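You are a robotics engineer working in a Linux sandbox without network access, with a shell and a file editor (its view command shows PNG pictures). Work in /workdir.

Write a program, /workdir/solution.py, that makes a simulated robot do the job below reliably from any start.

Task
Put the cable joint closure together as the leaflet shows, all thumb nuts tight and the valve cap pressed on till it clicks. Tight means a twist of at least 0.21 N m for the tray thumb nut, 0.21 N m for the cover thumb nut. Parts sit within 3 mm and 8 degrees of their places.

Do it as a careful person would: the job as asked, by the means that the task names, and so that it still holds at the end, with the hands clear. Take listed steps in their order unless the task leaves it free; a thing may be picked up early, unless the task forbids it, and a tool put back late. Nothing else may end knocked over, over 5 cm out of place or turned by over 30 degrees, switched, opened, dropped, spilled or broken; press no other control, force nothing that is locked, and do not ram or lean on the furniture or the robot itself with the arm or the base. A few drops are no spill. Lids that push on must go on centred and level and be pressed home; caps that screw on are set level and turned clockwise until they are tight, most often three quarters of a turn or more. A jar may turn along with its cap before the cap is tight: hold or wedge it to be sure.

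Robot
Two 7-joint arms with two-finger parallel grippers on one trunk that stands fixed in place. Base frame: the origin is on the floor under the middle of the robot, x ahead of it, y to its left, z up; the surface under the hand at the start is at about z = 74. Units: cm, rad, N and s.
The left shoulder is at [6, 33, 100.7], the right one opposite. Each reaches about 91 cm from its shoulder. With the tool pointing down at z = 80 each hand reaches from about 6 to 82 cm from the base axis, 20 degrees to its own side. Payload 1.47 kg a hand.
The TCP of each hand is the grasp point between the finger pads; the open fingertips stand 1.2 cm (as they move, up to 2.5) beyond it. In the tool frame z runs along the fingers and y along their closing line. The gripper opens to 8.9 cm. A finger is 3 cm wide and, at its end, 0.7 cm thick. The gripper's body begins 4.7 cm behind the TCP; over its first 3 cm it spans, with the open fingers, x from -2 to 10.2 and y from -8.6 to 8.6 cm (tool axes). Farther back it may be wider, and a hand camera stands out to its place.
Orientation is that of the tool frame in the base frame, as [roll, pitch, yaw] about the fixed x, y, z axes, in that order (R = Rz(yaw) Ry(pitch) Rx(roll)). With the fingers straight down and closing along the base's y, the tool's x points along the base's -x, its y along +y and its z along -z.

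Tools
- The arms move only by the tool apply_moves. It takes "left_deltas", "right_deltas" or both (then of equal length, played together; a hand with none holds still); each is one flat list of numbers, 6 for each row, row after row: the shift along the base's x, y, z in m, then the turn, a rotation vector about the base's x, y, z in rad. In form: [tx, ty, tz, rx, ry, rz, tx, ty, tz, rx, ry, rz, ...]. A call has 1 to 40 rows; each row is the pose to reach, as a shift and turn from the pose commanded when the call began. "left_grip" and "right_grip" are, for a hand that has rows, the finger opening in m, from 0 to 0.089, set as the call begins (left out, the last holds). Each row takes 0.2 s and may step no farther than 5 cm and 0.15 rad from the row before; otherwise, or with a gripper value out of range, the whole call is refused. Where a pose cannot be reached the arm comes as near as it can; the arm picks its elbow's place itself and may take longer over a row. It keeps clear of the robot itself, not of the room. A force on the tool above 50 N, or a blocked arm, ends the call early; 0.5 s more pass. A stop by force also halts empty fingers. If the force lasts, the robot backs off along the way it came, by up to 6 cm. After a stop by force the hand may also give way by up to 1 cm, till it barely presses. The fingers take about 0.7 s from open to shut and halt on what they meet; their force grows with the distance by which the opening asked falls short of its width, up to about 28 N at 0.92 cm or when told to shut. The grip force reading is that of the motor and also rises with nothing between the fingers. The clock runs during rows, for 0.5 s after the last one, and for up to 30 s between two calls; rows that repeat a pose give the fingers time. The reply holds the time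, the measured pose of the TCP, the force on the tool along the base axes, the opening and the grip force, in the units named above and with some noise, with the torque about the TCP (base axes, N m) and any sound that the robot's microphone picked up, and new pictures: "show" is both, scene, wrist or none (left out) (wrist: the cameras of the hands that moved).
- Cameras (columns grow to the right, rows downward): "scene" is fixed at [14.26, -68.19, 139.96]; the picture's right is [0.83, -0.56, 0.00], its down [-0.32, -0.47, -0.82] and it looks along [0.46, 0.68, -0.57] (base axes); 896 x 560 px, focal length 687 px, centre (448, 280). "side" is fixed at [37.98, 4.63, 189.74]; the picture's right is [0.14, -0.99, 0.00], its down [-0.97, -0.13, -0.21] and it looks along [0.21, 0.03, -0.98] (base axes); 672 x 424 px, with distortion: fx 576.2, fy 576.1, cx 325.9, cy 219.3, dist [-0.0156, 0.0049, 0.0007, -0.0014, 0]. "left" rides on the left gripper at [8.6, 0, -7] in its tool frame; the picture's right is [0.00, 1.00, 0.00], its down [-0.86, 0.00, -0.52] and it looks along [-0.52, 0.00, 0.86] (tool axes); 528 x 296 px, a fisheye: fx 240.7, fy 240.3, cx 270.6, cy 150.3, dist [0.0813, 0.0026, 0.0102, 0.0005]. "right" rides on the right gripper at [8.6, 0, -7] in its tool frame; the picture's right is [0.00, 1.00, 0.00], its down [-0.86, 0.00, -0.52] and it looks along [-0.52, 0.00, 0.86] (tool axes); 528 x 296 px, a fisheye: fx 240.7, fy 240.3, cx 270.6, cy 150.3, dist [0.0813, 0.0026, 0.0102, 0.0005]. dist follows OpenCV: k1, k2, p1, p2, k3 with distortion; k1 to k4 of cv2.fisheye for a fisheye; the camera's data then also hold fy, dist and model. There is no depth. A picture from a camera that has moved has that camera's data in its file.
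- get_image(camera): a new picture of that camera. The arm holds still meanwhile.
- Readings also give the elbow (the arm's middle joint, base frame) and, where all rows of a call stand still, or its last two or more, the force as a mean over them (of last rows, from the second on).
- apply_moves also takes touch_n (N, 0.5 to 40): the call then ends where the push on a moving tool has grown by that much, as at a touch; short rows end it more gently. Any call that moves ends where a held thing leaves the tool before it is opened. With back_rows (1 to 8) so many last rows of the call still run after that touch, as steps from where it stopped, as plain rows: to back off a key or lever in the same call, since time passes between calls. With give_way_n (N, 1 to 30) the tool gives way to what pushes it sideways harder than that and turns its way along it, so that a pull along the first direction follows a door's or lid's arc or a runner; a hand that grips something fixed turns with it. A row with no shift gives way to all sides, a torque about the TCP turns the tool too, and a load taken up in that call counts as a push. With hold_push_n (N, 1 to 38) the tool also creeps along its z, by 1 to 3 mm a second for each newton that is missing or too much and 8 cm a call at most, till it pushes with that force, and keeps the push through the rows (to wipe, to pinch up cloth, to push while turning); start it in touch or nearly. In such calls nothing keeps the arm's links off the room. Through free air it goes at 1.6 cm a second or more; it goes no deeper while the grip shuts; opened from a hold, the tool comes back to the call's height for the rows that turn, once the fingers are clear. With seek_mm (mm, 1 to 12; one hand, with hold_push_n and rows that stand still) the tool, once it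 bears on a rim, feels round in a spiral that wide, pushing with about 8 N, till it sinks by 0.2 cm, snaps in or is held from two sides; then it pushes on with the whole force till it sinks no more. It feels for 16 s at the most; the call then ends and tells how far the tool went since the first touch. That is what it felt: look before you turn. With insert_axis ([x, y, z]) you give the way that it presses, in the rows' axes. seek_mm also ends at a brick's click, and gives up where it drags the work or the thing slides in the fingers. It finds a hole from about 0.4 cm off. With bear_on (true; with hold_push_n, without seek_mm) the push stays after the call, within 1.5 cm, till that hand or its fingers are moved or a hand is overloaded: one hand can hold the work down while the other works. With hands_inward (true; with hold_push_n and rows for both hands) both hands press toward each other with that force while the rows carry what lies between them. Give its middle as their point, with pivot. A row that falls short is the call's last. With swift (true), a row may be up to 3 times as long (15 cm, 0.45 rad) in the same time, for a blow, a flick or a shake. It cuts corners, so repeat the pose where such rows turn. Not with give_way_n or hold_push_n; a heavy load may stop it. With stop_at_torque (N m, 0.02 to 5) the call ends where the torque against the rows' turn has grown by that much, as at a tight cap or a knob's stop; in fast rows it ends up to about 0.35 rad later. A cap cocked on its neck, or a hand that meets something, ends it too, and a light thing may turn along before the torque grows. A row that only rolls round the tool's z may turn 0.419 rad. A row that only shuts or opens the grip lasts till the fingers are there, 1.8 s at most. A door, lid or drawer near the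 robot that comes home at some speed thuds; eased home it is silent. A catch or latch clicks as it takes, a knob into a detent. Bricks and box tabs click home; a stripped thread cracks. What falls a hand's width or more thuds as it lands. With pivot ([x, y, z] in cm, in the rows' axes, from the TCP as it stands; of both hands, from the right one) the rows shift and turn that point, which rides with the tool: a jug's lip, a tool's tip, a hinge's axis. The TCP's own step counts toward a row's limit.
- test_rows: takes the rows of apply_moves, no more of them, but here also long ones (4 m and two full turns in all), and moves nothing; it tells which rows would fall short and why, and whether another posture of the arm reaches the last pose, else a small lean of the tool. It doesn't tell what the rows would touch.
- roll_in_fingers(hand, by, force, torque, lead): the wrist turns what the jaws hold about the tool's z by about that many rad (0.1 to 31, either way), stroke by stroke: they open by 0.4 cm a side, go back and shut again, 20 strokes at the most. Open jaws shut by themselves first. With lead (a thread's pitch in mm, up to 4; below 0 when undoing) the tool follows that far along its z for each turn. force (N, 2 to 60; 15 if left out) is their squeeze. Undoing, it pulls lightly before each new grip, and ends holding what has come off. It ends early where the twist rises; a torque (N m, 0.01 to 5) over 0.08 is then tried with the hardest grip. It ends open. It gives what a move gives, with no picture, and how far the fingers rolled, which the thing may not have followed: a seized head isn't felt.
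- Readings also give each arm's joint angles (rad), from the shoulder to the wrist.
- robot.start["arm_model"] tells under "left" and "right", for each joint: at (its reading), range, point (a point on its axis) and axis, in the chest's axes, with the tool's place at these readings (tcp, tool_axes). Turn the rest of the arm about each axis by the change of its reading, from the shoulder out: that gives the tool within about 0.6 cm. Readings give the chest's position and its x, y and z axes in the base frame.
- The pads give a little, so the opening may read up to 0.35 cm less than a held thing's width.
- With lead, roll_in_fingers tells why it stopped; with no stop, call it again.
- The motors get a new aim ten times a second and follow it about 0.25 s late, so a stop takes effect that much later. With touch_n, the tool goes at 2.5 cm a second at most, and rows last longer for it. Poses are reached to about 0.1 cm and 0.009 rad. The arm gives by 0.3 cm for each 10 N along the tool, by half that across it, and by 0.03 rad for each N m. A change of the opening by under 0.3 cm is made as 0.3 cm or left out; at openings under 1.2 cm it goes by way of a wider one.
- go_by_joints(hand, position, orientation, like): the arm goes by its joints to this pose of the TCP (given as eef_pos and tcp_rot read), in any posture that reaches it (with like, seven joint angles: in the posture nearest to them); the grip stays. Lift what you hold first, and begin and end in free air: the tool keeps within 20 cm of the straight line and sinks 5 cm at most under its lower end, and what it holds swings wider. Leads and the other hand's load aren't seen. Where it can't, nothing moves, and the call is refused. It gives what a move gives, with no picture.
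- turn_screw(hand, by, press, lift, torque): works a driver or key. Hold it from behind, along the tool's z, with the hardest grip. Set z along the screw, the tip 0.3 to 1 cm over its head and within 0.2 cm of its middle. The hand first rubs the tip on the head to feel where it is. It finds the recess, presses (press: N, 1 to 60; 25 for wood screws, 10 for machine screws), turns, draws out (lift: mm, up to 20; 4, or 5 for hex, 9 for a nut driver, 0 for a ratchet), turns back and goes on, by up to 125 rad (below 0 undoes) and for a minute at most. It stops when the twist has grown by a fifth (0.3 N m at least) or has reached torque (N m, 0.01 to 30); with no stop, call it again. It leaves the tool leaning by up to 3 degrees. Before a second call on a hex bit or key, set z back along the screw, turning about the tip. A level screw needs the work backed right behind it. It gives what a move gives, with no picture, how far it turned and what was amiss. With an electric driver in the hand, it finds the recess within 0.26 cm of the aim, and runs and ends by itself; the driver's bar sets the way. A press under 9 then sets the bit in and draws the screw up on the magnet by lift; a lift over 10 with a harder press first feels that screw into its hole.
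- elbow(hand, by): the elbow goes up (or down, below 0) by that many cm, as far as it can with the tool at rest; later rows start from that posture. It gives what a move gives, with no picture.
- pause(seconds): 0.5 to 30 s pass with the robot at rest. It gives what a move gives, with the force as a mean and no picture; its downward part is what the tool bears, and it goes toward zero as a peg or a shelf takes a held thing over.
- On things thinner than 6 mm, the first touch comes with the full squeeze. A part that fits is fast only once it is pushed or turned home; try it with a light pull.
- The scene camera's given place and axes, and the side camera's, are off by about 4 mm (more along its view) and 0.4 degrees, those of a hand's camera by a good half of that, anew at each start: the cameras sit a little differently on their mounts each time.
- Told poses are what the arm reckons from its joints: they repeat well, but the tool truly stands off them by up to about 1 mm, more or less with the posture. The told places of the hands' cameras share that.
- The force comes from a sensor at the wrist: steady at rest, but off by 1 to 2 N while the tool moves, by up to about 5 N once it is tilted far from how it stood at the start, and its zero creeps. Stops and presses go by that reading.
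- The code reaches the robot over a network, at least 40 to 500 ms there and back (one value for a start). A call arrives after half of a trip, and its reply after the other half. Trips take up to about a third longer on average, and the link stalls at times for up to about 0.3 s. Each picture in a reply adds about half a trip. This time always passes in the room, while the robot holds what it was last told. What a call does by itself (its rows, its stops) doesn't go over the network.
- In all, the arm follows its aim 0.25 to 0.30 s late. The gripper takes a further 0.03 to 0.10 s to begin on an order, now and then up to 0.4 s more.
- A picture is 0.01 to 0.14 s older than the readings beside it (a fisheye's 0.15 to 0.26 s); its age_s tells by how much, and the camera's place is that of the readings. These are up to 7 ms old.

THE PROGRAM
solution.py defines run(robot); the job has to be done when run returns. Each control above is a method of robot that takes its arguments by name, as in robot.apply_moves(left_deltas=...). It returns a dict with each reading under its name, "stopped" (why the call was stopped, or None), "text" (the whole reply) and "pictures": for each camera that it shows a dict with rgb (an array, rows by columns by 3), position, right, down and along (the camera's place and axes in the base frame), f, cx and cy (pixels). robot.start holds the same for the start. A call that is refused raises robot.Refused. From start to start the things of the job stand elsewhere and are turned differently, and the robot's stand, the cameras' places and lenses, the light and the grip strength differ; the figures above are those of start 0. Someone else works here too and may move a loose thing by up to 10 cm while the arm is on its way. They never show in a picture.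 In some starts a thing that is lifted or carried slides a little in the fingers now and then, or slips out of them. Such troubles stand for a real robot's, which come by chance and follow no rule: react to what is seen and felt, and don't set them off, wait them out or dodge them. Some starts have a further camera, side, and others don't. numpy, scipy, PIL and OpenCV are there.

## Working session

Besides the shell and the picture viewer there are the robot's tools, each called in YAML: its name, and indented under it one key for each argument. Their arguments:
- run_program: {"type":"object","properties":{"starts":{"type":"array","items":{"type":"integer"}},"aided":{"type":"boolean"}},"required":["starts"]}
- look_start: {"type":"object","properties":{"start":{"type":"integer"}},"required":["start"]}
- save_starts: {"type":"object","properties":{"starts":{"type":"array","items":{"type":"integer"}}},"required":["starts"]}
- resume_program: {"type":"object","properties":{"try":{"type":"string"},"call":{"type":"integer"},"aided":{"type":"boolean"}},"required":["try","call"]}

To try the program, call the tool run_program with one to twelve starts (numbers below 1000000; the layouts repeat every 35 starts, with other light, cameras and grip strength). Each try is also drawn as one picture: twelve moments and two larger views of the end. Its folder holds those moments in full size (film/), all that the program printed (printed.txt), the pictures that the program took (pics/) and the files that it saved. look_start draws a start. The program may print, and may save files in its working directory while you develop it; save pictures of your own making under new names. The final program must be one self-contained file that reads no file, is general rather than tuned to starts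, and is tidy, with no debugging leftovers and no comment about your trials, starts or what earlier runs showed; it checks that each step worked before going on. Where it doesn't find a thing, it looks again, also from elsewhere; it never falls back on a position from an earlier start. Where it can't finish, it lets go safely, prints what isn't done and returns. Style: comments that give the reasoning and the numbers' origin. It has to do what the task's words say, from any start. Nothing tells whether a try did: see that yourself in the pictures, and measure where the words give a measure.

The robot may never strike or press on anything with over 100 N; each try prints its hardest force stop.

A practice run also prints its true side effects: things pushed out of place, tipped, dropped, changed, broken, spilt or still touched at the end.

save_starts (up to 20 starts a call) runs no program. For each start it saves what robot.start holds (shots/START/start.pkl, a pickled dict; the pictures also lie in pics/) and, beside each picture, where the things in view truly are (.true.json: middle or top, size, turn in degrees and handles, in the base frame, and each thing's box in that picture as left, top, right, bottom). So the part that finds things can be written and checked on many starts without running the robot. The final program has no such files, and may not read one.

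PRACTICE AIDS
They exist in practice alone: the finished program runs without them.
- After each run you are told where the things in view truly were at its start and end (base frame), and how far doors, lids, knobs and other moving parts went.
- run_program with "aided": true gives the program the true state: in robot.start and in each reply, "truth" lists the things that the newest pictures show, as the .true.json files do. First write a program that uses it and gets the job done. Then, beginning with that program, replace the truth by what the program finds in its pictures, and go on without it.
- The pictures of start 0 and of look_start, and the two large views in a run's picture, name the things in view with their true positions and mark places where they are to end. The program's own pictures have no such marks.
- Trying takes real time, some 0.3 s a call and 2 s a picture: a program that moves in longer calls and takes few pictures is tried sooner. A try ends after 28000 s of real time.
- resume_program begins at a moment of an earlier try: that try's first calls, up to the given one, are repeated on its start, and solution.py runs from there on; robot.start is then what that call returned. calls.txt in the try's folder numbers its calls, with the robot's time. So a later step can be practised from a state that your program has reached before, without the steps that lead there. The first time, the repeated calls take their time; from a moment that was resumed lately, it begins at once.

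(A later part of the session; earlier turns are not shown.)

```bash
cd /workdir; cat src/a_geo.py src/b_shape.py src/c_parts.py
```

```text
"""Assemble the cable joint closure as its leaflet shows.

Order (leaflet panels 2 to 7): four seals, desiccant cartridge and earth link, the splice trays
(blue, orange, green, brown from the bottom up), tray lid and its brass nut, the cover, its four
yellow nuts and the valve cap.

Everything is found by fitting small CAD-like models to the edges in the hand cameras' pictures.
Lengths are in cm, angles in rad, forces in N.  A pose is a 4 x 4 matrix.
"""
import itertools
from contextlib import suppress
from dataclasses import dataclass, replace

import cv2
import numpy as np
from scipy.spatial import cKDTree
from scipy.spatial.transform import Rotation

TABLE = 74.0    # height of the bench top, from the task


# ------------------------------------------------------------------------------------------------
# Poses
# ------------------------------------------------------------------------------------------------

def frame(shift=(0, 0, 0), turn=(0, 0, 0)):
    """The pose with this origin and this rotation vector."""
    pose = np.eye(4)
    pose[:3, :3] = cv2.Rodrigues(np.array(turn, float))[0]
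    pose[:3, 3] = shift
    return pose


def flat(x=0.0, y=0.0, z=0.0, yaw=0.0):
    return frame((x, y, z), (0, 0, yaw))


def inverse(pose):
    back = np.eye(4)
    back[:3, :3] = pose[:3, :3].T
    back[:3, 3] = -pose[:3, 3] @ pose[:3, :3]
    return back


def carry(pose, points):
    """Points given in a frame, expressed in that frame's parent."""
    return np.asarray(points, float) @ pose[:3, :3].T + pose[:3, 3]


def nudged(pose, shift=(0, 0, 0), turn=(0, 0, 0)):
    """The pose shifted along, and turned in place about, its parent's axes."""
    moved = frame(turn=turn) @ pose
    moved[:3, 3] = pose[:3, 3] + shift
    return moved


def raised(pose, by):
    return nudged(pose, (0, 0, by))


def turn_between(a, b):
    """The rotation vector, in the parent's axes, that takes pose a to pose b."""
    return Rotation.from_matrix(b[:3, :3] @ a[:3, :3].T).as_rotvec()


def tilt(pose):
    """The angle between a pose's z and straight up."""
    return float(np.arccos(np.clip(pose[2, 2], -1, 1)))


def gap(a, b):
    """Horizontal distance between two poses."""
    return float(np.hypot(*(a[:2, 3] - b[:2, 3])))


def wrap(angle):
    return (angle + np.pi) % (2 * np.pi) - np.pi


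def unit(vectors):
    return vectors / (np.linalg.norm(vectors, axis=-1, keepdims=True) + 1e-12)


def grid(*axes):
    return np.stack(np.meshgrid(*axes, indexing="ij"), -1).reshape(-1, len(axes))


def spread(half, step):
    """Evenly spaced values from -half to half, with 0 among them."""
    return np.linspace(-half, half, 2 * int(np.ceil(half / step)) + 1)


# ------------------------------------------------------------------------------------------------
# Models
# ------------------------------------------------------------------------------------------------

# Ranges of hue (degrees), saturation and value, in pictures balanced on the blue bench mat.  They
# are wide enough for the gripper's shadow, so brass counts as yellow and brown as orange.
COLOURS = {
    "mat": ((185, 222), (0.18, 0.45), (0.45, 9)),
    "red": ((-15, 11), (0.45, 1), (0.1, 9)),
    "orange": ((11, 36), (0.25, 1), (0.2, 9)),
    "yellow": ((34, 72), (0.17, 1), (0.25, 9)),
    "lime": ((68, 112), (0.25, 1), (0.15, 9)),
    "green": ((115, 165), (0.28, 1), (0.15, 9)),
    "blue": ((212, 240), (0.47, 1), (0.15, 9)),
    "white": ((-30, 330), (0, 0.15), (0.9, 9)),
    "pale": ((-30, 330), (0, 0.21), (0.55, 9)),
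    "grey": ((-30, 330), (0, 0.22), (0.2, 1.05)),
    "colourless": ((-30, 330), (0, 0.19), (0, 9)),
    "any": ((-30, 330), (0, 1), (0, 9)),
    "dark": ((-30, 330), (0, 0.3), (0, 0.6)),
}


class Shape:
    """Coloured boxes and upright cylinders, and points along the edges a camera can see."""

    def __init__(self, spacing=1.0, colour="dark"):
        self.spacing = spacing
        self.colour = colour    # the main colour, by which the thing is looked for
        self.boxes, self.box_colours = np.zeros((0, 2, 3)), []
        self.rods, self.rod_colours = np.zeros((0, 5)), []
        self.points, self.tangents = np.zeros((0, 3)), np.zeros((0, 3))
        self.low, self.high = np.full(3, np.inf), np.full(3, -np.inf)

    @property
    def middle(self):
        return (self.low + self.high) / 2

    @property
    def radius(self):
        return np.linalg.norm(self.high - self.low) / 2

    @property
    def is_round(self):
        """Round parts look the same at any yaw, all others after half a turn."""
        return not len(self.boxes)

    @property
    def heart(self):
        """The middle of what has the main colour, if that is one solid; else of the whole."""
        middles = np.vstack([self.boxes.mean(1), np.c_[self.rods[:, :2], self.rods[:, 3:].mean(1)]])
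        own = middles[np.array(self.box_colours + self.rod_colours) == list(COLOURS).index(self.colour)]
        return own[0] if len(own) == 1 else self.middle

    def _edge(self, points, tangents):
        self.points = np.vstack([self.points, points])
        self.tangents = np.vstack([self.tangents, np.broadcast_to(tangents, points.shape)])

    def _solid(self, low, high, colour):
        self.low, self.high = np.minimum(self.low, low), np.maximum(self.high, high)
        return list(COLOURS).index(colour or self.colour)

    def line(self, a, b):
        a, b = np.array(a, float), np.array(b, float)
        count = max(2, int(np.linalg.norm(b - a) / self.spacing))
        self._edge(a + (b - a) * (np.arange(count)[:, None] + 0.5) / count, unit(b - a))

    def loop(self, corners, z):
        for a, b in zip(corners, corners[1:] + corners[:1]):
            self.line((*a, z), (*b, z))

    def circle(self, x, y, z, radius):
        count = max(10, int(2 * np.pi * radius / self.spacing))
        angle = np.arange(count) * 2 * np.pi / count
        cos, sin = np.cos(angle), np.sin(angle)
        self._edge(np.c_[cos, sin, 0 * cos] * radius + (x, y, z), np.c_[-sin, cos, 0 * cos])

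    def prism(self, corners, low, high):
        self.loop(corners, low)
        self.loop(corners, high)
        for corner in corners:
            self.line((*corner, low), (*corner, high))

    def block(self, xs, ys, zs, colour=None):
        """A solid box whose edges are not used."""
        corners = np.sort(np.array([xs, ys, zs], float).T, axis=0)
        self.boxes = np.vstack([self.boxes, [corners]])
        self.box_colours.append(self._solid(*corners, colour))

    def box(self, xs, ys, zs, colour=None):
        self.block(xs, ys, zs, colour)
        self.prism(rectangle(xs, ys), *zs)

    def rod(self, x, y, radius, low, high, colour=None):
        """A solid cylinder whose rims are not used."""
        self.rods = np.vstack([self.rods, (x, y, radius, low, high)])
        self.rod_colours.append(
            self._solid((x - radius, y - radius, low), (x + radius, y + radius, high), colour))

    def cylinder(self, x, y, radius, low, high, colour=None):
        self.rod(x, y, radius, low, high, colour)
        self.circle(x, y, low, radius)
        self.circle(x, y, high, radius)

    def edges(self, eye):
        """Edge points and directions, with the outlines that the cylinders show to this eye."""
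        points, tangents = [self.points], [self.tangents]
        for x, y, radius, low, high in self.rods:
            away = np.hypot(eye[0] - x, eye[1] - y)
            if away <= radius:
                continue
            count = max(2, int((high - low) / self.spacing))
            z = low + (high - low) * (np.arange(count) + 0.5) / count
            for side in (-1, 1):
                angle = np.arctan2(eye[1] - y, eye[0] - x) + side * np.arccos(radius / away)
                points.append(grid([x + radius * np.cos(angle)], [y + radius * np.sin(angle)], z))
                tangents.append(np.tile((0.0, 0.0, 1.0), (count, 1)))
        return np.vstack(points), np.vstack(tangents)

    def _entries(self, eye, points, grown):
        """Where each ray from the eye (0) through a point (1) enters each solid; else inf."""
        rays = points - eye
        rays = np.where(np.abs(rays) < 1e-9, 1e-9, rays)

        def slab(low, high, axis):
            a = (low[:, None] - grown - eye[axis]) / rays[:, axis]
            b = (high[:, None] + grown - eye[axis]) / rays[:, axis]
            return np.minimum(a, b), np.maximum(a, b)

        def shared(*spans):
            near = np.max([span[0] for span in spans], axis=0)
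            far = np.min([span[1] for span in spans], axis=0)
            return np.where((near < far) & (far > 0), near, np.inf)

        offset = eye[:2] - self.rods[:, :2]
        square = (rays[:, :2] ** 2).sum(1)
        nearest = -offset @ rays[:, :2].T / square
        outside = (offset ** 2).sum(1) - (self.rods[:, 2] + grown) ** 2
        half = np.sqrt(np.maximum(nearest ** 2 - outside[:, None] / square, 0))
        return np.vstack([
            shared(*(slab(self.boxes[:, 0, k], self.boxes[:, 1, k], k) for k in range(3))),
            shared((nearest - half, nearest + half), slab(self.rods[:, 3], self.rods[:, 4], 2))])

    def entry(self, eye, points, grown=0.0):
        return self._entries(eye, points, grown).min(0)

    def patches(self, eye):
        """An even spread of surface points that the eye sees, their colours, and points beside."""
        margin = 0.3 + 0.1 * self.radius
        across = np.linalg.svd((self.middle - eye)[None])[2][1:]
        steps = np.linspace(-1, 1, 21) * (self.radius + margin)
        plane = self.middle + grid(steps, steps) @ across
        entries = self._entries(eye, plane, 0.0)
        inside = np.isfinite(entries).any(0)
        beside = np.isfinite(self.entry(eye, plane, margin)) & ~inside
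        surface = eye + (plane[inside] - eye) * entries.min(0)[inside, None]
        colours = np.array(self.box_colours + self.rod_colours)[entries.argmin(0)[inside]]
        return surface, colours, plane[beside]

    def box_distance(self, points):
        """How far each point is from the box around the whole shape; below 0 inside it."""
        past = np.maximum(self.low - points, points - self.high)
        return np.linalg.norm(np.maximum(past, 0), axis=-1) + np.minimum(past.max(-1), 0)

    def distance(self, points):
        """How far each point is from the solid; below 0 inside it."""
        points = points[:, None]
        past_box = np.maximum(self.boxes[:, 0] - points, points - self.boxes[:, 1])
        past_rod = np.stack([
            np.linalg.norm(points[..., :2] - self.rods[:, :2], axis=-1) - self.rods[:, 2],
            np.maximum(self.rods[:, 3] - points[..., 2], points[..., 2] - self.rods[:, 4])], -1)
        return np.hstack([np.linalg.norm(np.maximum(past, 0), axis=-1) + np.minimum(past.max(-1), 0)
                          for past in (past_box, past_rod)]).min(1)


def rectangle(xs, ys):
    return [(xs[0], ys[0]), (xs[1], ys[0]), (xs[1], ys[1]), (xs[0], ys[1])]


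def both(half):
    return (-half, half)


# The parts' sizes are measured from close-up pictures, to about 0.3 mm.  Each frame has its origin
# in the middle of the underside.  The shell's x points from the cartridge ring to the brass pins.
STUDS = rectangle(both(9.0), both(6.6))
RIM, PLATE, STUD_TOP, TRAY_HEIGHT = 5.8, 0.7, 7.5, 1.0


def shell_shape():
    shape = Shape(0.45)
    shape.block(both(13.45), both(5.3), (0, 0.8))                               # floor
    shape.rod(-9.8, 0, 1.35, 0.8, 2.4)                                          # cartridge ring
    shape.circle(-9.8, 0, 2.4, 1.35)
    shape.circle(-9.8, 0, 2.4, 1.08)
    shape.rod(0, 0, 0.3, 4.7, 6.3, "pale")                                      # tray stud
    for side in (-1, 1):
        shape.block(both(13.45), (side * 4.8, side * 5.3), (0, 5.3))            # wall
        shape.block(both(13.45), (side * 4.8, side * 7.95), (5.3, RIM))         # flange
        shape.loop(rectangle(both(13.45), (side * 4.82, side * 7.95)), RIM)
        shape.loop(rectangle(both(13.43), (side * 5.44, side * 5.76)), RIM)     # gasket
        shape.block((side * 12.5, side * 13.45), both(5.3), (0, 2.4))           # end wall
        for ys in ((-4.8, -3.7), both(1.0), (3.7, 4.8)):                        # teeth by the slots
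            shape.block((side * 12.5, side * 13.45), ys, (2.4, 5.0))
            shape.block((side * 12.65, side * 13.35), ys, (5.0, RIM))
            shape.loop(rectangle((side * 12.65, side * 13.35), ys), RIM)
        shape.rod(side * 5.5, 0, 0.4, 1.2, 6.0)                                 # tray post
        shape.rod(9.8, side * 2.1, 0.3, 0.8, 3.0, "yellow")                     # earth pin
    for x, y in STUDS:
        shape.rod(x, y, 0.3, RIM, STUD_TOP - 0.1, "pale")
        shape.circle(x, y, STUD_TOP, 0.2)
    return shape


def stud_shape():
    """What shows of a cover stud above the cover."""
    shape = Shape(0.08, "pale")
    shape.rod(0, 0, 0.29, 0.1, 0.65)
    shape.rod(0, 0, 0.22, 0.8, 1.0)
    shape.circle(0, 0, 1.0, 0.21)
    return shape


def cover_shape():
    shape = Shape(0.45)
    shape.box(both(13.97), both(7.98), (0, PLATE))
    shape.box(both(7.5), both(2.48), (PLATE, 3.0))                              # grip
    shape.rod(0, 0, 0.36, 3.0, 4.1, "yellow")                                   # valve
    for x, y in STUDS:
        shape.circle(x, y, PLATE, 0.42)
    return shape


def seal_shape(colour):
    """An H in plan, with a foot that is chamfered by about 1.5 mm."""
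    shape = Shape(0.15, colour)
    shape.block(both(1.0), both(1.2), (0.3, 3.38))
    shape.block(both(0.88), both(1.15), (0, 0.3))
    for side in (-1, 1):
        shape.block((side * 0.56, side * 1.0), both(1.57), (0.3, 3.38))
        shape.block((side * 0.68, side * 0.88), both(1.45), (0, 0.3))
        shape.line((side * 0.88, -1.45, 0), (side * 0.88, 1.45, 0))
        shape.line((-0.6, side * 1.15, 0), (0.6, side * 1.15, 0))
    half = [(1.0, 1.57), (0.56, 1.57), (0.56, 1.2), (-0.56, 1.2), (-0.56, 1.57), (-1.0, 1.57)]
    outline = half + [(-x, -y) for x, y in half]
    shape.loop(outline, 3.38)
    for corner in outline:
        shape.line((*corner, 0.4), (*corner, 3.38))
    return shape


def tray_shape(colour, height=TRAY_HEIGHT):
    shape = Shape(0.25, colour)
    shape.box(both(7.0), both(2.7), (0, height))
    for x, radius in ((-5.5, 0.48), (0, 0.41), (5.5, 0.48)):
        shape.circle(x, 0, height, radius)
    if height == TRAY_HEIGHT:
        for side in (-1, 1):                                                    # striped pockets
            shape.block((side * 1.0, side * 4.6), both(2.1), (0.5, height + 0.001), "any")
    return shape


def link_shape():
    shape = Shape(0.15, "lime")
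    shape.box(both(0.7), both(2.9), (0, 0.4), "yellow")
    shape.box(both(0.59), both(1.16), (0.4, 3.97))
    for y in both(2.1):
        shape.circle(0, y, 0.4, 0.38)
    return shape


def cartridge_shape():
    shape = Shape(0.15, "yellow")
    shape.rod(0, 0, 0.945, 0.3, 3.6, "pale")
    shape.cylinder(0, 0, 0.85, 0, 0.05, "pale")                                 # chamfered foot
    shape.cylinder(0, 0, 1.0, 3.6, 4.58)
    return shape


def nut_shape():
    shape = Shape(0.15, "yellow")
    shape.rod(0, 0, 0.75, 0, 0.6)
    shape.cylinder(0, 0, 1.34, 0.6, 1.6)
    shape.circle(0, 0, 1.6, 0.31)
    shape.circle(0, 0, 0, 0.31)
    shape.circle(0, 0, 0, 0.75)
    return shape


def cap_shape():
    shape = Shape(0.12, "blue")
    shape.cylinder(0, 0, 0.78, 0, 1.67)
    shape.circle(0, 0, 0, 0.42)
    return shape


def leaflet_shape():
    """A board that leans back by 30 degrees from the origin, as a flight of steps, and its base."""
    shape = Shape(1.0, "colourless")
    shape.block((0, 20), both(21.15), (0, 0.1))
    shape.block((0.6, 15.4), both(21.1), (0, 1.0))
    for share in np.arange(1, 13) / 12:
        shape.block((15.25 * share, 15.4), both(21.1), (0, 26.4 * share - 0.1))
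    shape.line((0, -21.15, 0.2), (0, 21.15, 0.2))
    for y in both(21.15):
        shape.line((0, y, 0.2), (15.25, y, 26.5))
        shape.line((0, y, 0.1), (20, y, 0.1))
    return shape


@dataclass(eq=False)
class Kind:
    """A sort of part, and how it is held and fitted."""
    name: str
    shape: Shape
    grips: tuple = ()       # (tool yaw in the part's frame, width); the first is used for fitting
    tip: float = 0.0        # height of the fingertips above the part's underside
    bite: float = 0.6       # from the fingertips up to the middle of the gripped faces
    lead: float = 0.0       # how far above its seat the part meets its slot, pins or posts
    push: float = 6.0       # force that takes it home
    twist: float = 0.0      # N m that the task asks of a nut
    stand: float = 0.0      # height of its underside above the bench as it is laid out


ACROSS_X, ACROSS_Y = np.pi / 2, 0.0
PUSH_FIT = 26.0     # the task gives 6 to 24 N for push fits

STUD = stud_shape()
SHELL = Kind("shell", shell_shape())
LEAFLET = Kind("leaflet", leaflet_shape())
COVER = Kind("cover", cover_shape(), ((ACROSS_Y, 5.0),), tip=1.0, bite=1.0, lead=1.7, push=10.0)
RED_SEAL = Kind("blanking seal", seal_shape("red"), ((ACROSS_X, 2.0), (ACROSS_Y, 3.15)),
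                tip=1.5, bite=0.9, lead=3.4, push=PUSH_FIT)
GREY_SEAL = replace(RED_SEAL, name="cable seal", shape=seal_shape("grey"))
CARTRIDGE = Kind("cartridge", cartridge_shape(), ((0.0, 2.0),), tip=2.9, bite=1.1,
                 lead=1.6, push=10.0)
LINK = Kind("earth link", link_shape(), ((ACROSS_X, 1.2), (ACROSS_Y, 2.4)), tip=2.6, bite=0.7,
            lead=2.6, push=12.0)
BLUE_TRAY = Kind("blue tray", tray_shape("blue"), ((ACROSS_Y, 5.4),), tip=0.18, bite=0.4, lead=5.4)
ORANGE_TRAY = replace(BLUE_TRAY, name="orange tray", shape=tray_shape("orange"), lead=4.4)
GREEN_TRAY = replace(BLUE_TRAY, name="green tray", shape=tray_shape("green"), lead=3.4)
BROWN_TRAY = replace(ORANGE_TRAY, name="brown tray", lead=2.4)
LID = replace(BLUE_TRAY, name="tray lid", shape=tray_shape("white", 0.4), tip=-0.12, bite=0.3,
              lead=1.4, stand=1.0)
COVER_NUT = Kind("cover thumb nut", nut_shape(), ((0.0, 2.7),), tip=0.45, lead=1.0,
                 twist=0.21)
TRAY_NUT = replace(COVER_NUT, name="tray thumb nut")
CAP = Kind("valve cap", cap_shape(), ((0.0, 1.6),), tip=0.35, lead=1.3,
           push=PUSH_FIT)

# Pairs that share a model and a colour range: the first of each is the duller one.
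DULLER = {TRAY_NUT: COVER_NUT, BROWN_TRAY: ORANGE_TRAY}
VIVID = 0.58    # saturation times value: brass and brown 0.2 to 0.45, yellow and orange over 0.65

# The leaflet's steps, each with the part's seat in the shell's frame.
STEPS = [
    (RED_SEAL, flat(-13, 2.35, 2.4)), (GREY_SEAL, flat(-13, -2.35, 2.4)),
    (GREY_SEAL, flat(13, 2.35, 2.4)), (RED_SEAL, flat(13, -2.35, 2.4)),
    (CARTRIDGE, flat(-9.8, 0, 0.7)), (LINK, flat(9.8, 0, 0.7)),
    *[(kind, flat(z=1.2 + level * TRAY_HEIGHT))
      for level, kind in enumerate((BLUE_TRAY, ORANGE_TRAY, GREEN_TRAY, BROWN_TRAY, LID))],
    (TRAY_NUT, flat(z=1.6 + 4 * TRAY_HEIGHT)),
    (COVER, flat(z=RIM)),
    # Crosswise, so that the cover comes down evenly.
    *[(COVER_NUT, flat(*STUDS[corner], RIM + PLATE)) for corner in (0, 2, 1, 3)],
    (CAP, flat(z=RIM + 3.15)),
]


@dataclass(eq=False)
class Thing:
    """One part, where it was last seen; a fitted part also has its seat."""
    kind: Kind
    pose: np.ndarray
    seat: np.ndarray = None


def solids(things, *but):
    return [(thing.kind.shape, thing.pose) for thing in things if thing not in but]


def finger_length(opening):
    """TCP to fingertips.  They swing on 5.5 cm links: 1.2 cm when open, 2.5 cm at most."""
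    return np.sqrt(5.5 ** 2 - (opening / 2 - 0.9) ** 2) - 3.0


def gripper_shape(opening):
    """The hand in the tool's frame: the task's figures, and the fingers' steps from pictures."""
    shape, tip, inner = Shape(), finger_length(opening), opening / 2
    for side in (-1, 1):
        for thick, start, end in ((0.7, 0, 2.0), (1.25, 2.0, 4.5), (2.3, 4.5, 5.1), (3.3, 5.1, 7.5)):
            shape.block(both(1.5), (side * inner, side * (inner + thick)), (tip - start, tip - end))
    shape.block(both(2.0), both(max(6.0, inner + 4.2)), (-4.7, -7.7))
    shape.block(both(4.0), both(6.5), (-7.7, -22))
    return shape
```

```bash
cd /workdir; cat src/d_view.py src/e_find.py
```

```text
# ------------------------------------------------------------------------------------------------
# Pictures
# ------------------------------------------------------------------------------------------------

class Camera:
    """A hand's fisheye camera: its mount on the tool, its lens and its colour balance."""

    def __init__(self, picture, tool):
        axes = np.array([picture["right"], picture["down"], picture["along"]], float).T
        self.mount = inverse(tool) @ frame(picture["position"],
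                                           Rotation.from_matrix(axes).as_rotvec())
        self.focal = np.array([picture["f"], picture["fy"]], float)
        self.centre = np.array([picture["cx"], picture["cy"]], float)
        self.stretch = [*picture["dist"][::-1], 1]
        self.mat = np.array([140.0, 172.0, 195.0])  # a usual mat, until a picture shows it

    def pixels(self, points):
        """Where points, given in the camera's frame, lie in the picture."""
        off_axis = np.hypot(points[..., 0], points[..., 1]) + 1e-9
        angle = np.arctan2(off_axis, points[..., 2])
        scale = angle * np.polyval(self.stretch, np.minimum(angle, 1.4) ** 2) / off_axis
        return points[..., :2] * scale[..., None] * self.focal + self.centre

    def balanced(self, rgb):
        """Hue, saturation and value, scaled so that the mat always comes out the same blue."""
        hue, saturation, value = cv2.split(cv2.cvtColor(rgb / 255, cv2.COLOR_RGB2HSV))
        mat = (abs(hue - 207) < 28) & (abs(saturation - 0.31) < 0.19) & (value > 0.42)
        if mat.mean() > 0.1:
            self.mat = np.median(rgb[mat], axis=0)
        hsv = cv2.cvtColor(np.float32(rgb / self.mat * (0.72, 0.88, 1.0)), cv2.COLOR_RGB2HSV)
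        hsv[..., 0] = (hsv[..., 0] + 30) % 360 - 30
        return hsv


class View:
    """One picture, with the tool's pose and opening when it was taken."""

    def __init__(self, rgb, camera, tool, opening):
        self.rgb = np.asarray(rgb, np.float32)
        self.camera, self.tool, self.gripper = camera, tool, gripper_shape(opening)
        self.hsv = camera.balanced(cv2.GaussianBlur(self.rgb, (0, 0), 0.6))
        self.masks = np.array([cv2.inRange(self.hsv, *np.array(ranges, float).T) > 0
                               for ranges in COLOURS.values()])

    @property
    def pose(self):
        return self.tool @ self.camera.mount

    def eye(self, pose):
        """The camera's place in a thing's frame."""
        return carry(inverse(pose), self.pose[:3, 3])

    def pixels(self, points):
        return self.camera.pixels(carry(inverse(self.pose), points))

    def shows(self, pixels, margin=3):
        size = np.array(self.rgb.shape[1::-1])
        return np.all((pixels >= margin) & (pixels <= size - 1 - margin), axis=-1)

    def unhidden(self, points, blockers):
        """Which points lie behind neither the hand nor any of the (shape, pose) pairs."""
        grown = 0.12    # the models' own uncertainty
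        rays = points - self.pose[:3, 3]
        lengths = np.linalg.norm(rays, axis=1)
        free = np.ones(len(points), bool)
        for shape, pose in [(self.gripper, self.tool), *blockers]:
            middle = carry(pose, shape.middle) - self.pose[:3, 3]
            near = free & (middle @ middle - (rays @ middle / lengths) ** 2 < (shape.radius + 0.3) ** 2)
            if near.any():
                entry = shape.entry(self.eye(pose), carry(inverse(pose), points[near]), grown)
                # What a thing merely rests on or against does not hide it.
                free[near] = (1 - entry) * lengths[near] < 3 * grown
        return free

    def coloured(self, points, colours):
        """Which points are in the picture, and which of those have their colour (an index)."""
        pixels = np.rint(self.pixels(points)).astype(int)
        shown = self.shows(pixels)
        return shown, shown & self.masks[colours, pixels[..., 1] * shown, pixels[..., 0] * shown]


def sample(image, pixels):
    """Interpolated values of an image at a two-dimensional array of pixels."""
    return cv2.remap(image, pixels.astype(np.float32), None, cv2.INTER_CUBIC,
                     borderMode=cv2.BORDER_REPLICATE)


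def visible_edges(view, shape, pose, blockers):
    """Model points and picture normals of the edges that stand free in a view."""
    eye = view.eye(pose)
    points, tangents = shape.edges(eye)
    pixels = view.pixels(carry(pose, points))
    # An edge that points at the camera has no direction in the picture.
    keep = view.shows(pixels) & (np.abs((unit(points - eye) * tangents).sum(1)) < 0.96)
    keep[keep] = shape.entry(eye, points[keep], -0.004) > 1
    keep[keep] = view.unhidden(carry(pose, points[keep]), blockers)
    points, tangents, pixels = points[keep], tangents[keep], pixels[keep]
    # An inner edge within 3 pixels of the outline would be taken for the (stronger) outline.
    pixel = np.linalg.norm(points - eye, axis=1, keepdims=True) / view.camera.focal[0]
    across = unit(np.cross(points - eye, tangents)) * pixel
    beside = np.vstack([points + k * across for k in (-3, -0.1, 0.1, 3)])
    solid = np.isfinite(shape.entry(eye, beside)).reshape(4, -1)
    keep = ~(solid[1] & solid[2]) | (solid[0] & solid[3])
    along = unit(view.pixels(carry(pose, points + 0.01 * tangents)) - pixels)
    return points[keep], np.c_[-along[:, 1], along[:, 0]][keep]


def nearest_edges(view, pixels, normals, reach):
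    """How far along each normal the picture's best edge lies (pixels), and how clear it is."""
    steps = np.arange(-reach - 1, reach + 1.01, 0.5)
    across = pixels[:, None] + steps[:, None] * normals[:, None]
    along = normals[:, None, ::-1] * (0.6, -0.6)
    colours = (sample(view.rgb, across + along) + sample(view.rgb, across - along)) / 2
    slope = np.linalg.norm(colours[:, 2:] - colours[:, :-2], axis=2)
    before, here, after = slope[:, :-2], slope[:, 1:-1], slope[:, 2:]
    steps = steps[2:-2]
    merit = np.sqrt(here) * np.exp(-0.5 * (steps / reach) ** 2) * (here >= np.maximum(before, after))
    best = np.arange(len(pixels)), merit.argmax(1)
    bend = np.minimum(before[best] - 2 * here[best] + after[best], -1e-6)
    offsets = steps[best[1]] + np.clip(0.25 * (before[best] - after[best]) / bend, -0.5, 0.5)
    # Grain makes slopes of up to about 6 grey levels a pixel; from 26 on an edge is plain.
    return offsets, np.clip((here[best] - 6) / 20, 0, 1) * (merit[best] > 0)


# ------------------------------------------------------------------------------------------------
# Finding and measuring things
# ------------------------------------------------------------------------------------------------

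# How far a fit may shift and turn a pose (x, y, z and about x, y, z), as standard deviations.
ON_BENCH = np.array([1, 1, 0, 0, 0, 0.3])
NEAR_BENCH = np.array([1, 1, 0.1, 0.004, 0.004, 0.3])   # told poses are true to about 1 mm
ANYHOW = np.array([1, 1, 1, 0.3, 0.3, 0.3])
# Qualities (see below): a thing in plain view gets 0.65 to 0.9, chance likenesses up to 0.55.
SEEN = 0.45     # enough where the thing is expected
SURE = 0.56     # needed where it may be anywhere and any way up


def fit_edges(shape, views, blockers, model, freedom, reaches):
    """Robust least squares between a shape's edges and those in the views.

    model(values, view) gives the shape's pose and a function from its points to pixels.  The
    search for edges narrows from round to round (reaches, in pixels).  Returns the values.
    """
    scaled, free = np.zeros(len(freedom)), np.flatnonzero(freedom)
    for reach in reaches:
        rows = []
        for view in views:
            pose, project = model(scaled * freedom, view)
            points, normals = visible_edges(view, shape, pose, blockers)
            if not len(points):
                continue
            pixels = project(points)
            slopes = [((model((scaled + step) * freedom, view)[1](points) - pixels) * normals).sum(1)
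                      for step in np.eye(len(freedom))[free] * 1e-3]
            rows.append((np.array(slopes).T * 1e3, *nearest_edges(view, pixels, normals, reach)))
        if not rows:
            break
        slopes, offsets, clearness = (np.concatenate(column) for column in zip(*rows))
        step = np.zeros(len(free))
        for width in reach * np.array([1, 0.5, 0.3, 0.3]):
            weighted = slopes.T * clearness / (1 + ((slopes @ step - offsets) / width) ** 2) ** 2
            step = np.linalg.solve(weighted @ slopes + np.eye(len(free)),
                                   weighted @ offsets - scaled[free])
        scaled[free] += step
    return scaled * freedom


def refine(shape, pose, views, blockers, freedom, reaches=(5, 3, 2, 1.5), axes=np.eye(3)):
    """The pose near this one whose edges fit best; the freedom is along and about the axes."""
    middle = frame(shape.middle)

    def model(values, view):
        moved = nudged(pose @ middle, axes @ values[:3], axes @ values[3:]) @ inverse(middle)
        return moved, lambda points: view.pixels(carry(moved, points))

    return model(fit_edges(shape, views, blockers, model, freedom, reaches), None)[0]


def calibrate(camera, shape, pose, views):
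    """Correct a camera's mount and lens until its views of one thing on the bench agree."""
    def model(values, view):
        moved = nudged(pose, values[:3], values[3:6])
        local = inverse(view.pose @ frame(values[6:9], values[9:12])) @ moved

        def project(points):
            pixels = camera.pixels(carry(local, points))
            return pixels + values[12:14] + (pixels - camera.centre) * values[14]
        return view.pose @ local, project

    # The task puts the mount's error at 2 to 3 mm and 0.25 degrees; the lens is off by a pixel or so.
    freedom = np.r_[ON_BENCH, [0.2] * 3, [0.004] * 3, 1.0, 1.0, 0.003]
    values = fit_edges(shape, views, [], model, freedom, (7, 5, 3, 2, 1.5, 1.5))
    camera.mount = camera.mount @ frame(values[6:9], values[9:12])
    camera.centre, camera.focal = camera.centre + values[12:14], camera.focal * (1 + values[14])
    return nudged(pose, values[:3], values[3:6])


def colour_match(shape, pose, views, blockers, shifts=np.zeros((1, 3))):
    """For each shift: the share of the shape that has its colours, less the share beside it."""
    counts = np.zeros((2, 2, len(shifts)))
    for view in views:
        surface, colours, beside = shape.patches(view.eye(pose))
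        points = carry(pose, np.vstack([surface, beside]))
        colours = np.r_[colours, np.full(len(beside), list(COLOURS).index(shape.colour))]
        free = view.unhidden(points, blockers)
        inside = (np.arange(len(points)) < len(surface))[free]
        found = np.array(view.coloured(points[free] + shifts[:, None], colours[free]))
        counts += found[..., inside].sum(-1), found[..., ~inside].sum(-1)
    # The 10 keeps a thing that barely shows from scoring well.
    shares = counts[:, 1] / (counts[:, 0] + 10)
    return shares[0] - 0.7 * shares[1]


def edge_match(shape, pose, views, blockers):
    """The share of the shape's visible edges that the pictures show within about a pixel."""
    agreeing, count = 0.0, 10
    for view in views:
        points, normals = visible_edges(view, shape, pose, blockers)
        if len(points):
            offsets, clearness = nearest_edges(view, view.pixels(carry(pose, points)), normals, 3)
            agreeing += (np.sqrt(clearness) * np.exp(-0.5 * offsets ** 2)).sum()
            count += len(points)
    return agreeing / count


def quality(shape, pose, views, blockers):
    """From 0 to 1: how well both colours and edges bear a pose out."""
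    colour = max(colour_match(shape, pose, views, blockers)[0], 0)
    return np.sqrt(colour * edge_match(shape, pose, views, blockers))


def vividness(shape, pose, views, blockers):
    """Saturation times value of a thing's main colour."""
    found = []
    for view in views:
        surface, colours, _ = shape.patches(view.eye(pose))
        points = carry(pose, surface)
        points = points[view.coloured(points, colours)[1] & view.unhidden(points, blockers)]
        columns, rows = np.rint(view.pixels(points)).astype(int).T
        found.extend(view.hsv[rows, columns, 1:].prod(1))
    return np.percentile(found, 75)


def best_views(views, shape, pose, count=4):
    """The views that show most of a thing, and from nearest."""
    points = carry(pose, shape.points)
    merits = [view.shows(view.pixels(points), -10).mean() / np.linalg.norm(view.eye(pose))
              for view in views]
    return [views[index] for index in np.argsort(merits)[::-1][:count] if merits[index] > 0]


def colour_share(points, colour, views, blockers):
    """For each point: how many of the views that can see it show this colour there."""
    votes, voters = np.zeros(len(points)), np.full(len(points), 0.5)
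    for view in views:
        shown, coloured = view.coloured(points, list(COLOURS).index(colour))
        shown[shown] = view.unhidden(points[shown], blockers)
        votes, voters = votes + (shown & coloured), voters + shown
    return votes / voters


def likely_spots(shape, views, blockers, area, heights, count):
    """Points in an area (two corners) where the views agree on a patch of the shape's colour."""
    size = np.sqrt(np.prod((shape.high - shape.low)[:2]))
    xs, ys = (np.arange(low, high, max(0.5, size / 8)) for low, high in zip(*area))
    peaks = []
    for z in heights:
        share = colour_share(grid(xs, ys, [z]), shape.colour, views, blockers).reshape(len(xs), -1)
        width = 0.3 * size / (xs[1] - xs[0])
        peaks.append(cv2.GaussianBlur(share, (0, 0), width)
                     - cv2.GaussianBlur(share, (0, 0), 2.5 * width))
    points, peaks, spots = grid(xs, ys, heights), np.stack(peaks, -1).ravel(), []
    while len(spots) < count and peaks.max() > 0.05:
        spot = points[peaks.argmax()]
        peaks[np.linalg.norm(points - spot, axis=1) < 0.7 * size] = 0
        if clearance(spot[None], blockers) > 0.15:
            spots.append(spot)
    return spots


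def clearance(points, blockers):
    """The least distance between the points and the (shape, pose) pairs, up to 3 cm."""
    least = 3.0
    for shape, pose in blockers:
        local = carry(inverse(pose), points)
        local = local[shape.box_distance(local) < least]
        if len(local):
            least = min(least, shape.distance(local).min())
    return least


def level_shifts(half, steps=5):
    return grid(*[np.linspace(-half, half, 2 * steps + 1)] * 2, [0.0])


def best_fit(shape, guesses, views, blockers, freedom):
    """Quality and pose of the best of the guesses, once each is fitted to the edges."""
    poses = [refine(shape, guess, views, blockers, freedom) for guess in guesses]
    scores = [quality(shape, pose, views, blockers) for pose in poses]
    return max(scores), poses[np.argmax(scores)]


def by_colour(shape, guesses, shifts, views, blockers, count):
    """The count guesses whose colours match best, each moved by the shift that suits it."""
    scores = np.array([colour_match(shape, guess, views, blockers, shifts) for guess in guesses])
    # The mean of the shifts that are about as good as the best is finer than their grid.
    return [nudged(guesses[index], shifts[scores[index] >= scores[index].max() - 0.02].mean(0))
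            for index in np.argsort(-scores.max(1))[:count]]


def follow(shape, pose, views, blockers, freedom=ON_BENCH):
    """Quality and pose of a thing that should be within about a centimetre of this pose."""
    views = best_views(views, shape, pose)
    arcs = (0,) if shape.is_round else (0, -0.6, 0.6)
    turned = [nudged(pose, turn=(0, 0, arc / shape.radius)) for arc in arcs]
    shifted = by_colour(shape, turned, level_shifts(0.8 + 0.05 * shape.radius), views, blockers, 1)
    stayed, moved = (best_fit(shape, guesses, views, blockers, freedom)
                     for guesses in ([pose], shifted))
    # A long thing whose ends do not show fits about as well anywhere along its length.
    return moved if moved[0] > stayed[0] + 0.003 * shape.radius else stayed


def distinct(shape, found, blockers, least):
    """The poses among (quality, pose) pairs that are good enough and in nothing else's place."""
    poses = []
    for score, pose in sorted(found, key=lambda pair: -pair[0]):
        core = carry(pose, shape.middle + (shape.points - shape.middle) * 0.6)
        note("   cand", shape.colour, score, pose, clearance(core, blockers))
        if score > least and clearance(core, blockers + [(shape, other) for other in poses]) > 0:
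            poses.append(pose)
    return poses


def search_bench(shape, base, views, blockers, area, count=1):
    """Qualities and poses of what may be count things that stand upright at this height."""
    yaws = [0.0] if shape.is_round else np.arange(-np.pi / 2, np.pi / 2, np.pi / 16)
    # From above, a thing's colour is that of its top; the large ones are judged by their middle.
    mark = shape.middle if shape.radius > 10 else np.array([0, 0, shape.high[2] - 0.2])
    for spot in likely_spots(shape, views, blockers, area, [base + mark[2]], 2 * count + 3):
        guesses = [flat(*spot[:2], base, yaw) @ flat(*-mark[:2]) for yaw in yaws]
        guess, = by_colour(shape, guesses, level_shifts(0.6 * shape.radius, 7),
                           best_views(views, shape, flat(*spot[:2], base)), blockers, 1)
        yield follow(shape, guess, views, blockers)


def search_fallen(shape, views, blockers, area):
    """Qualities and poses of what may be a thing that lies any way up, on the bench or the work."""
    # Every way up in steps of 30 degrees.  Spinning a round part about its axis changes nothing.
    ways = [flat(yaw=yaw) @ frame(turn=(0, lean * np.pi / 6, 0)) @ flat(yaw=spin)
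            for lean in range(7) for yaw in np.arange(12) * np.pi / (6 if lean % 6 else 12)
            for spin in ([0] if shape.is_round or lean % 6 == 0 else [0, np.pi / 2])]
    shifts = grid(*[spread(0.45 * shape.radius, 0.7)] * 2, (-0.6, 0, 0.6))
    heights = TABLE + np.arange(0.8, 12, 0.8)
    for spot in likely_spots(shape, views, blockers, area, heights, 4):
        guesses = [frame(spot) @ way @ frame(-shape.heart) for way in ways]
        near = best_views(views, shape, guesses[0])
        _, pose = best_fit(shape, by_colour(shape, guesses, shifts, near, blockers, 8),
                           near, blockers, ANYHOW)
        # A seal, nut or cap looks much alike from either end, so try it turned over as well.
        turned = [pose @ frame(shape.middle, (quarters * np.pi / 2, 0, 0)) @ frame(-shape.middle)
                  for quarters in range(4)]
        score, pose = best_fit(shape, turned, near, blockers, ANYHOW)
        yield score, settled(shape, pose)


def underside(shape, pose):
    return carry(pose, shape.points)[:, 2].min()


def settled(shape, pose):
    """A pose that nearly lies flat on the bench is made to do so exactly."""
    up = pose[2, :3]
    if abs(up[2]) > 0.97 or (len(shape.boxes) and abs(up).max() > 0.99):
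        up = np.round(up)
    elif abs(up[2]) < 0.15:
        up = unit(up * (1, 1, 0))
    middle = frame(shape.middle)
    level = nudged(pose @ middle, turn=np.cross(pose[:3, :3] @ up, (0, 0, 1))) @ inverse(middle)
    above = underside(shape, level) - TABLE
    return raised(level, -above) if abs(above) < 0.3 else pose
```

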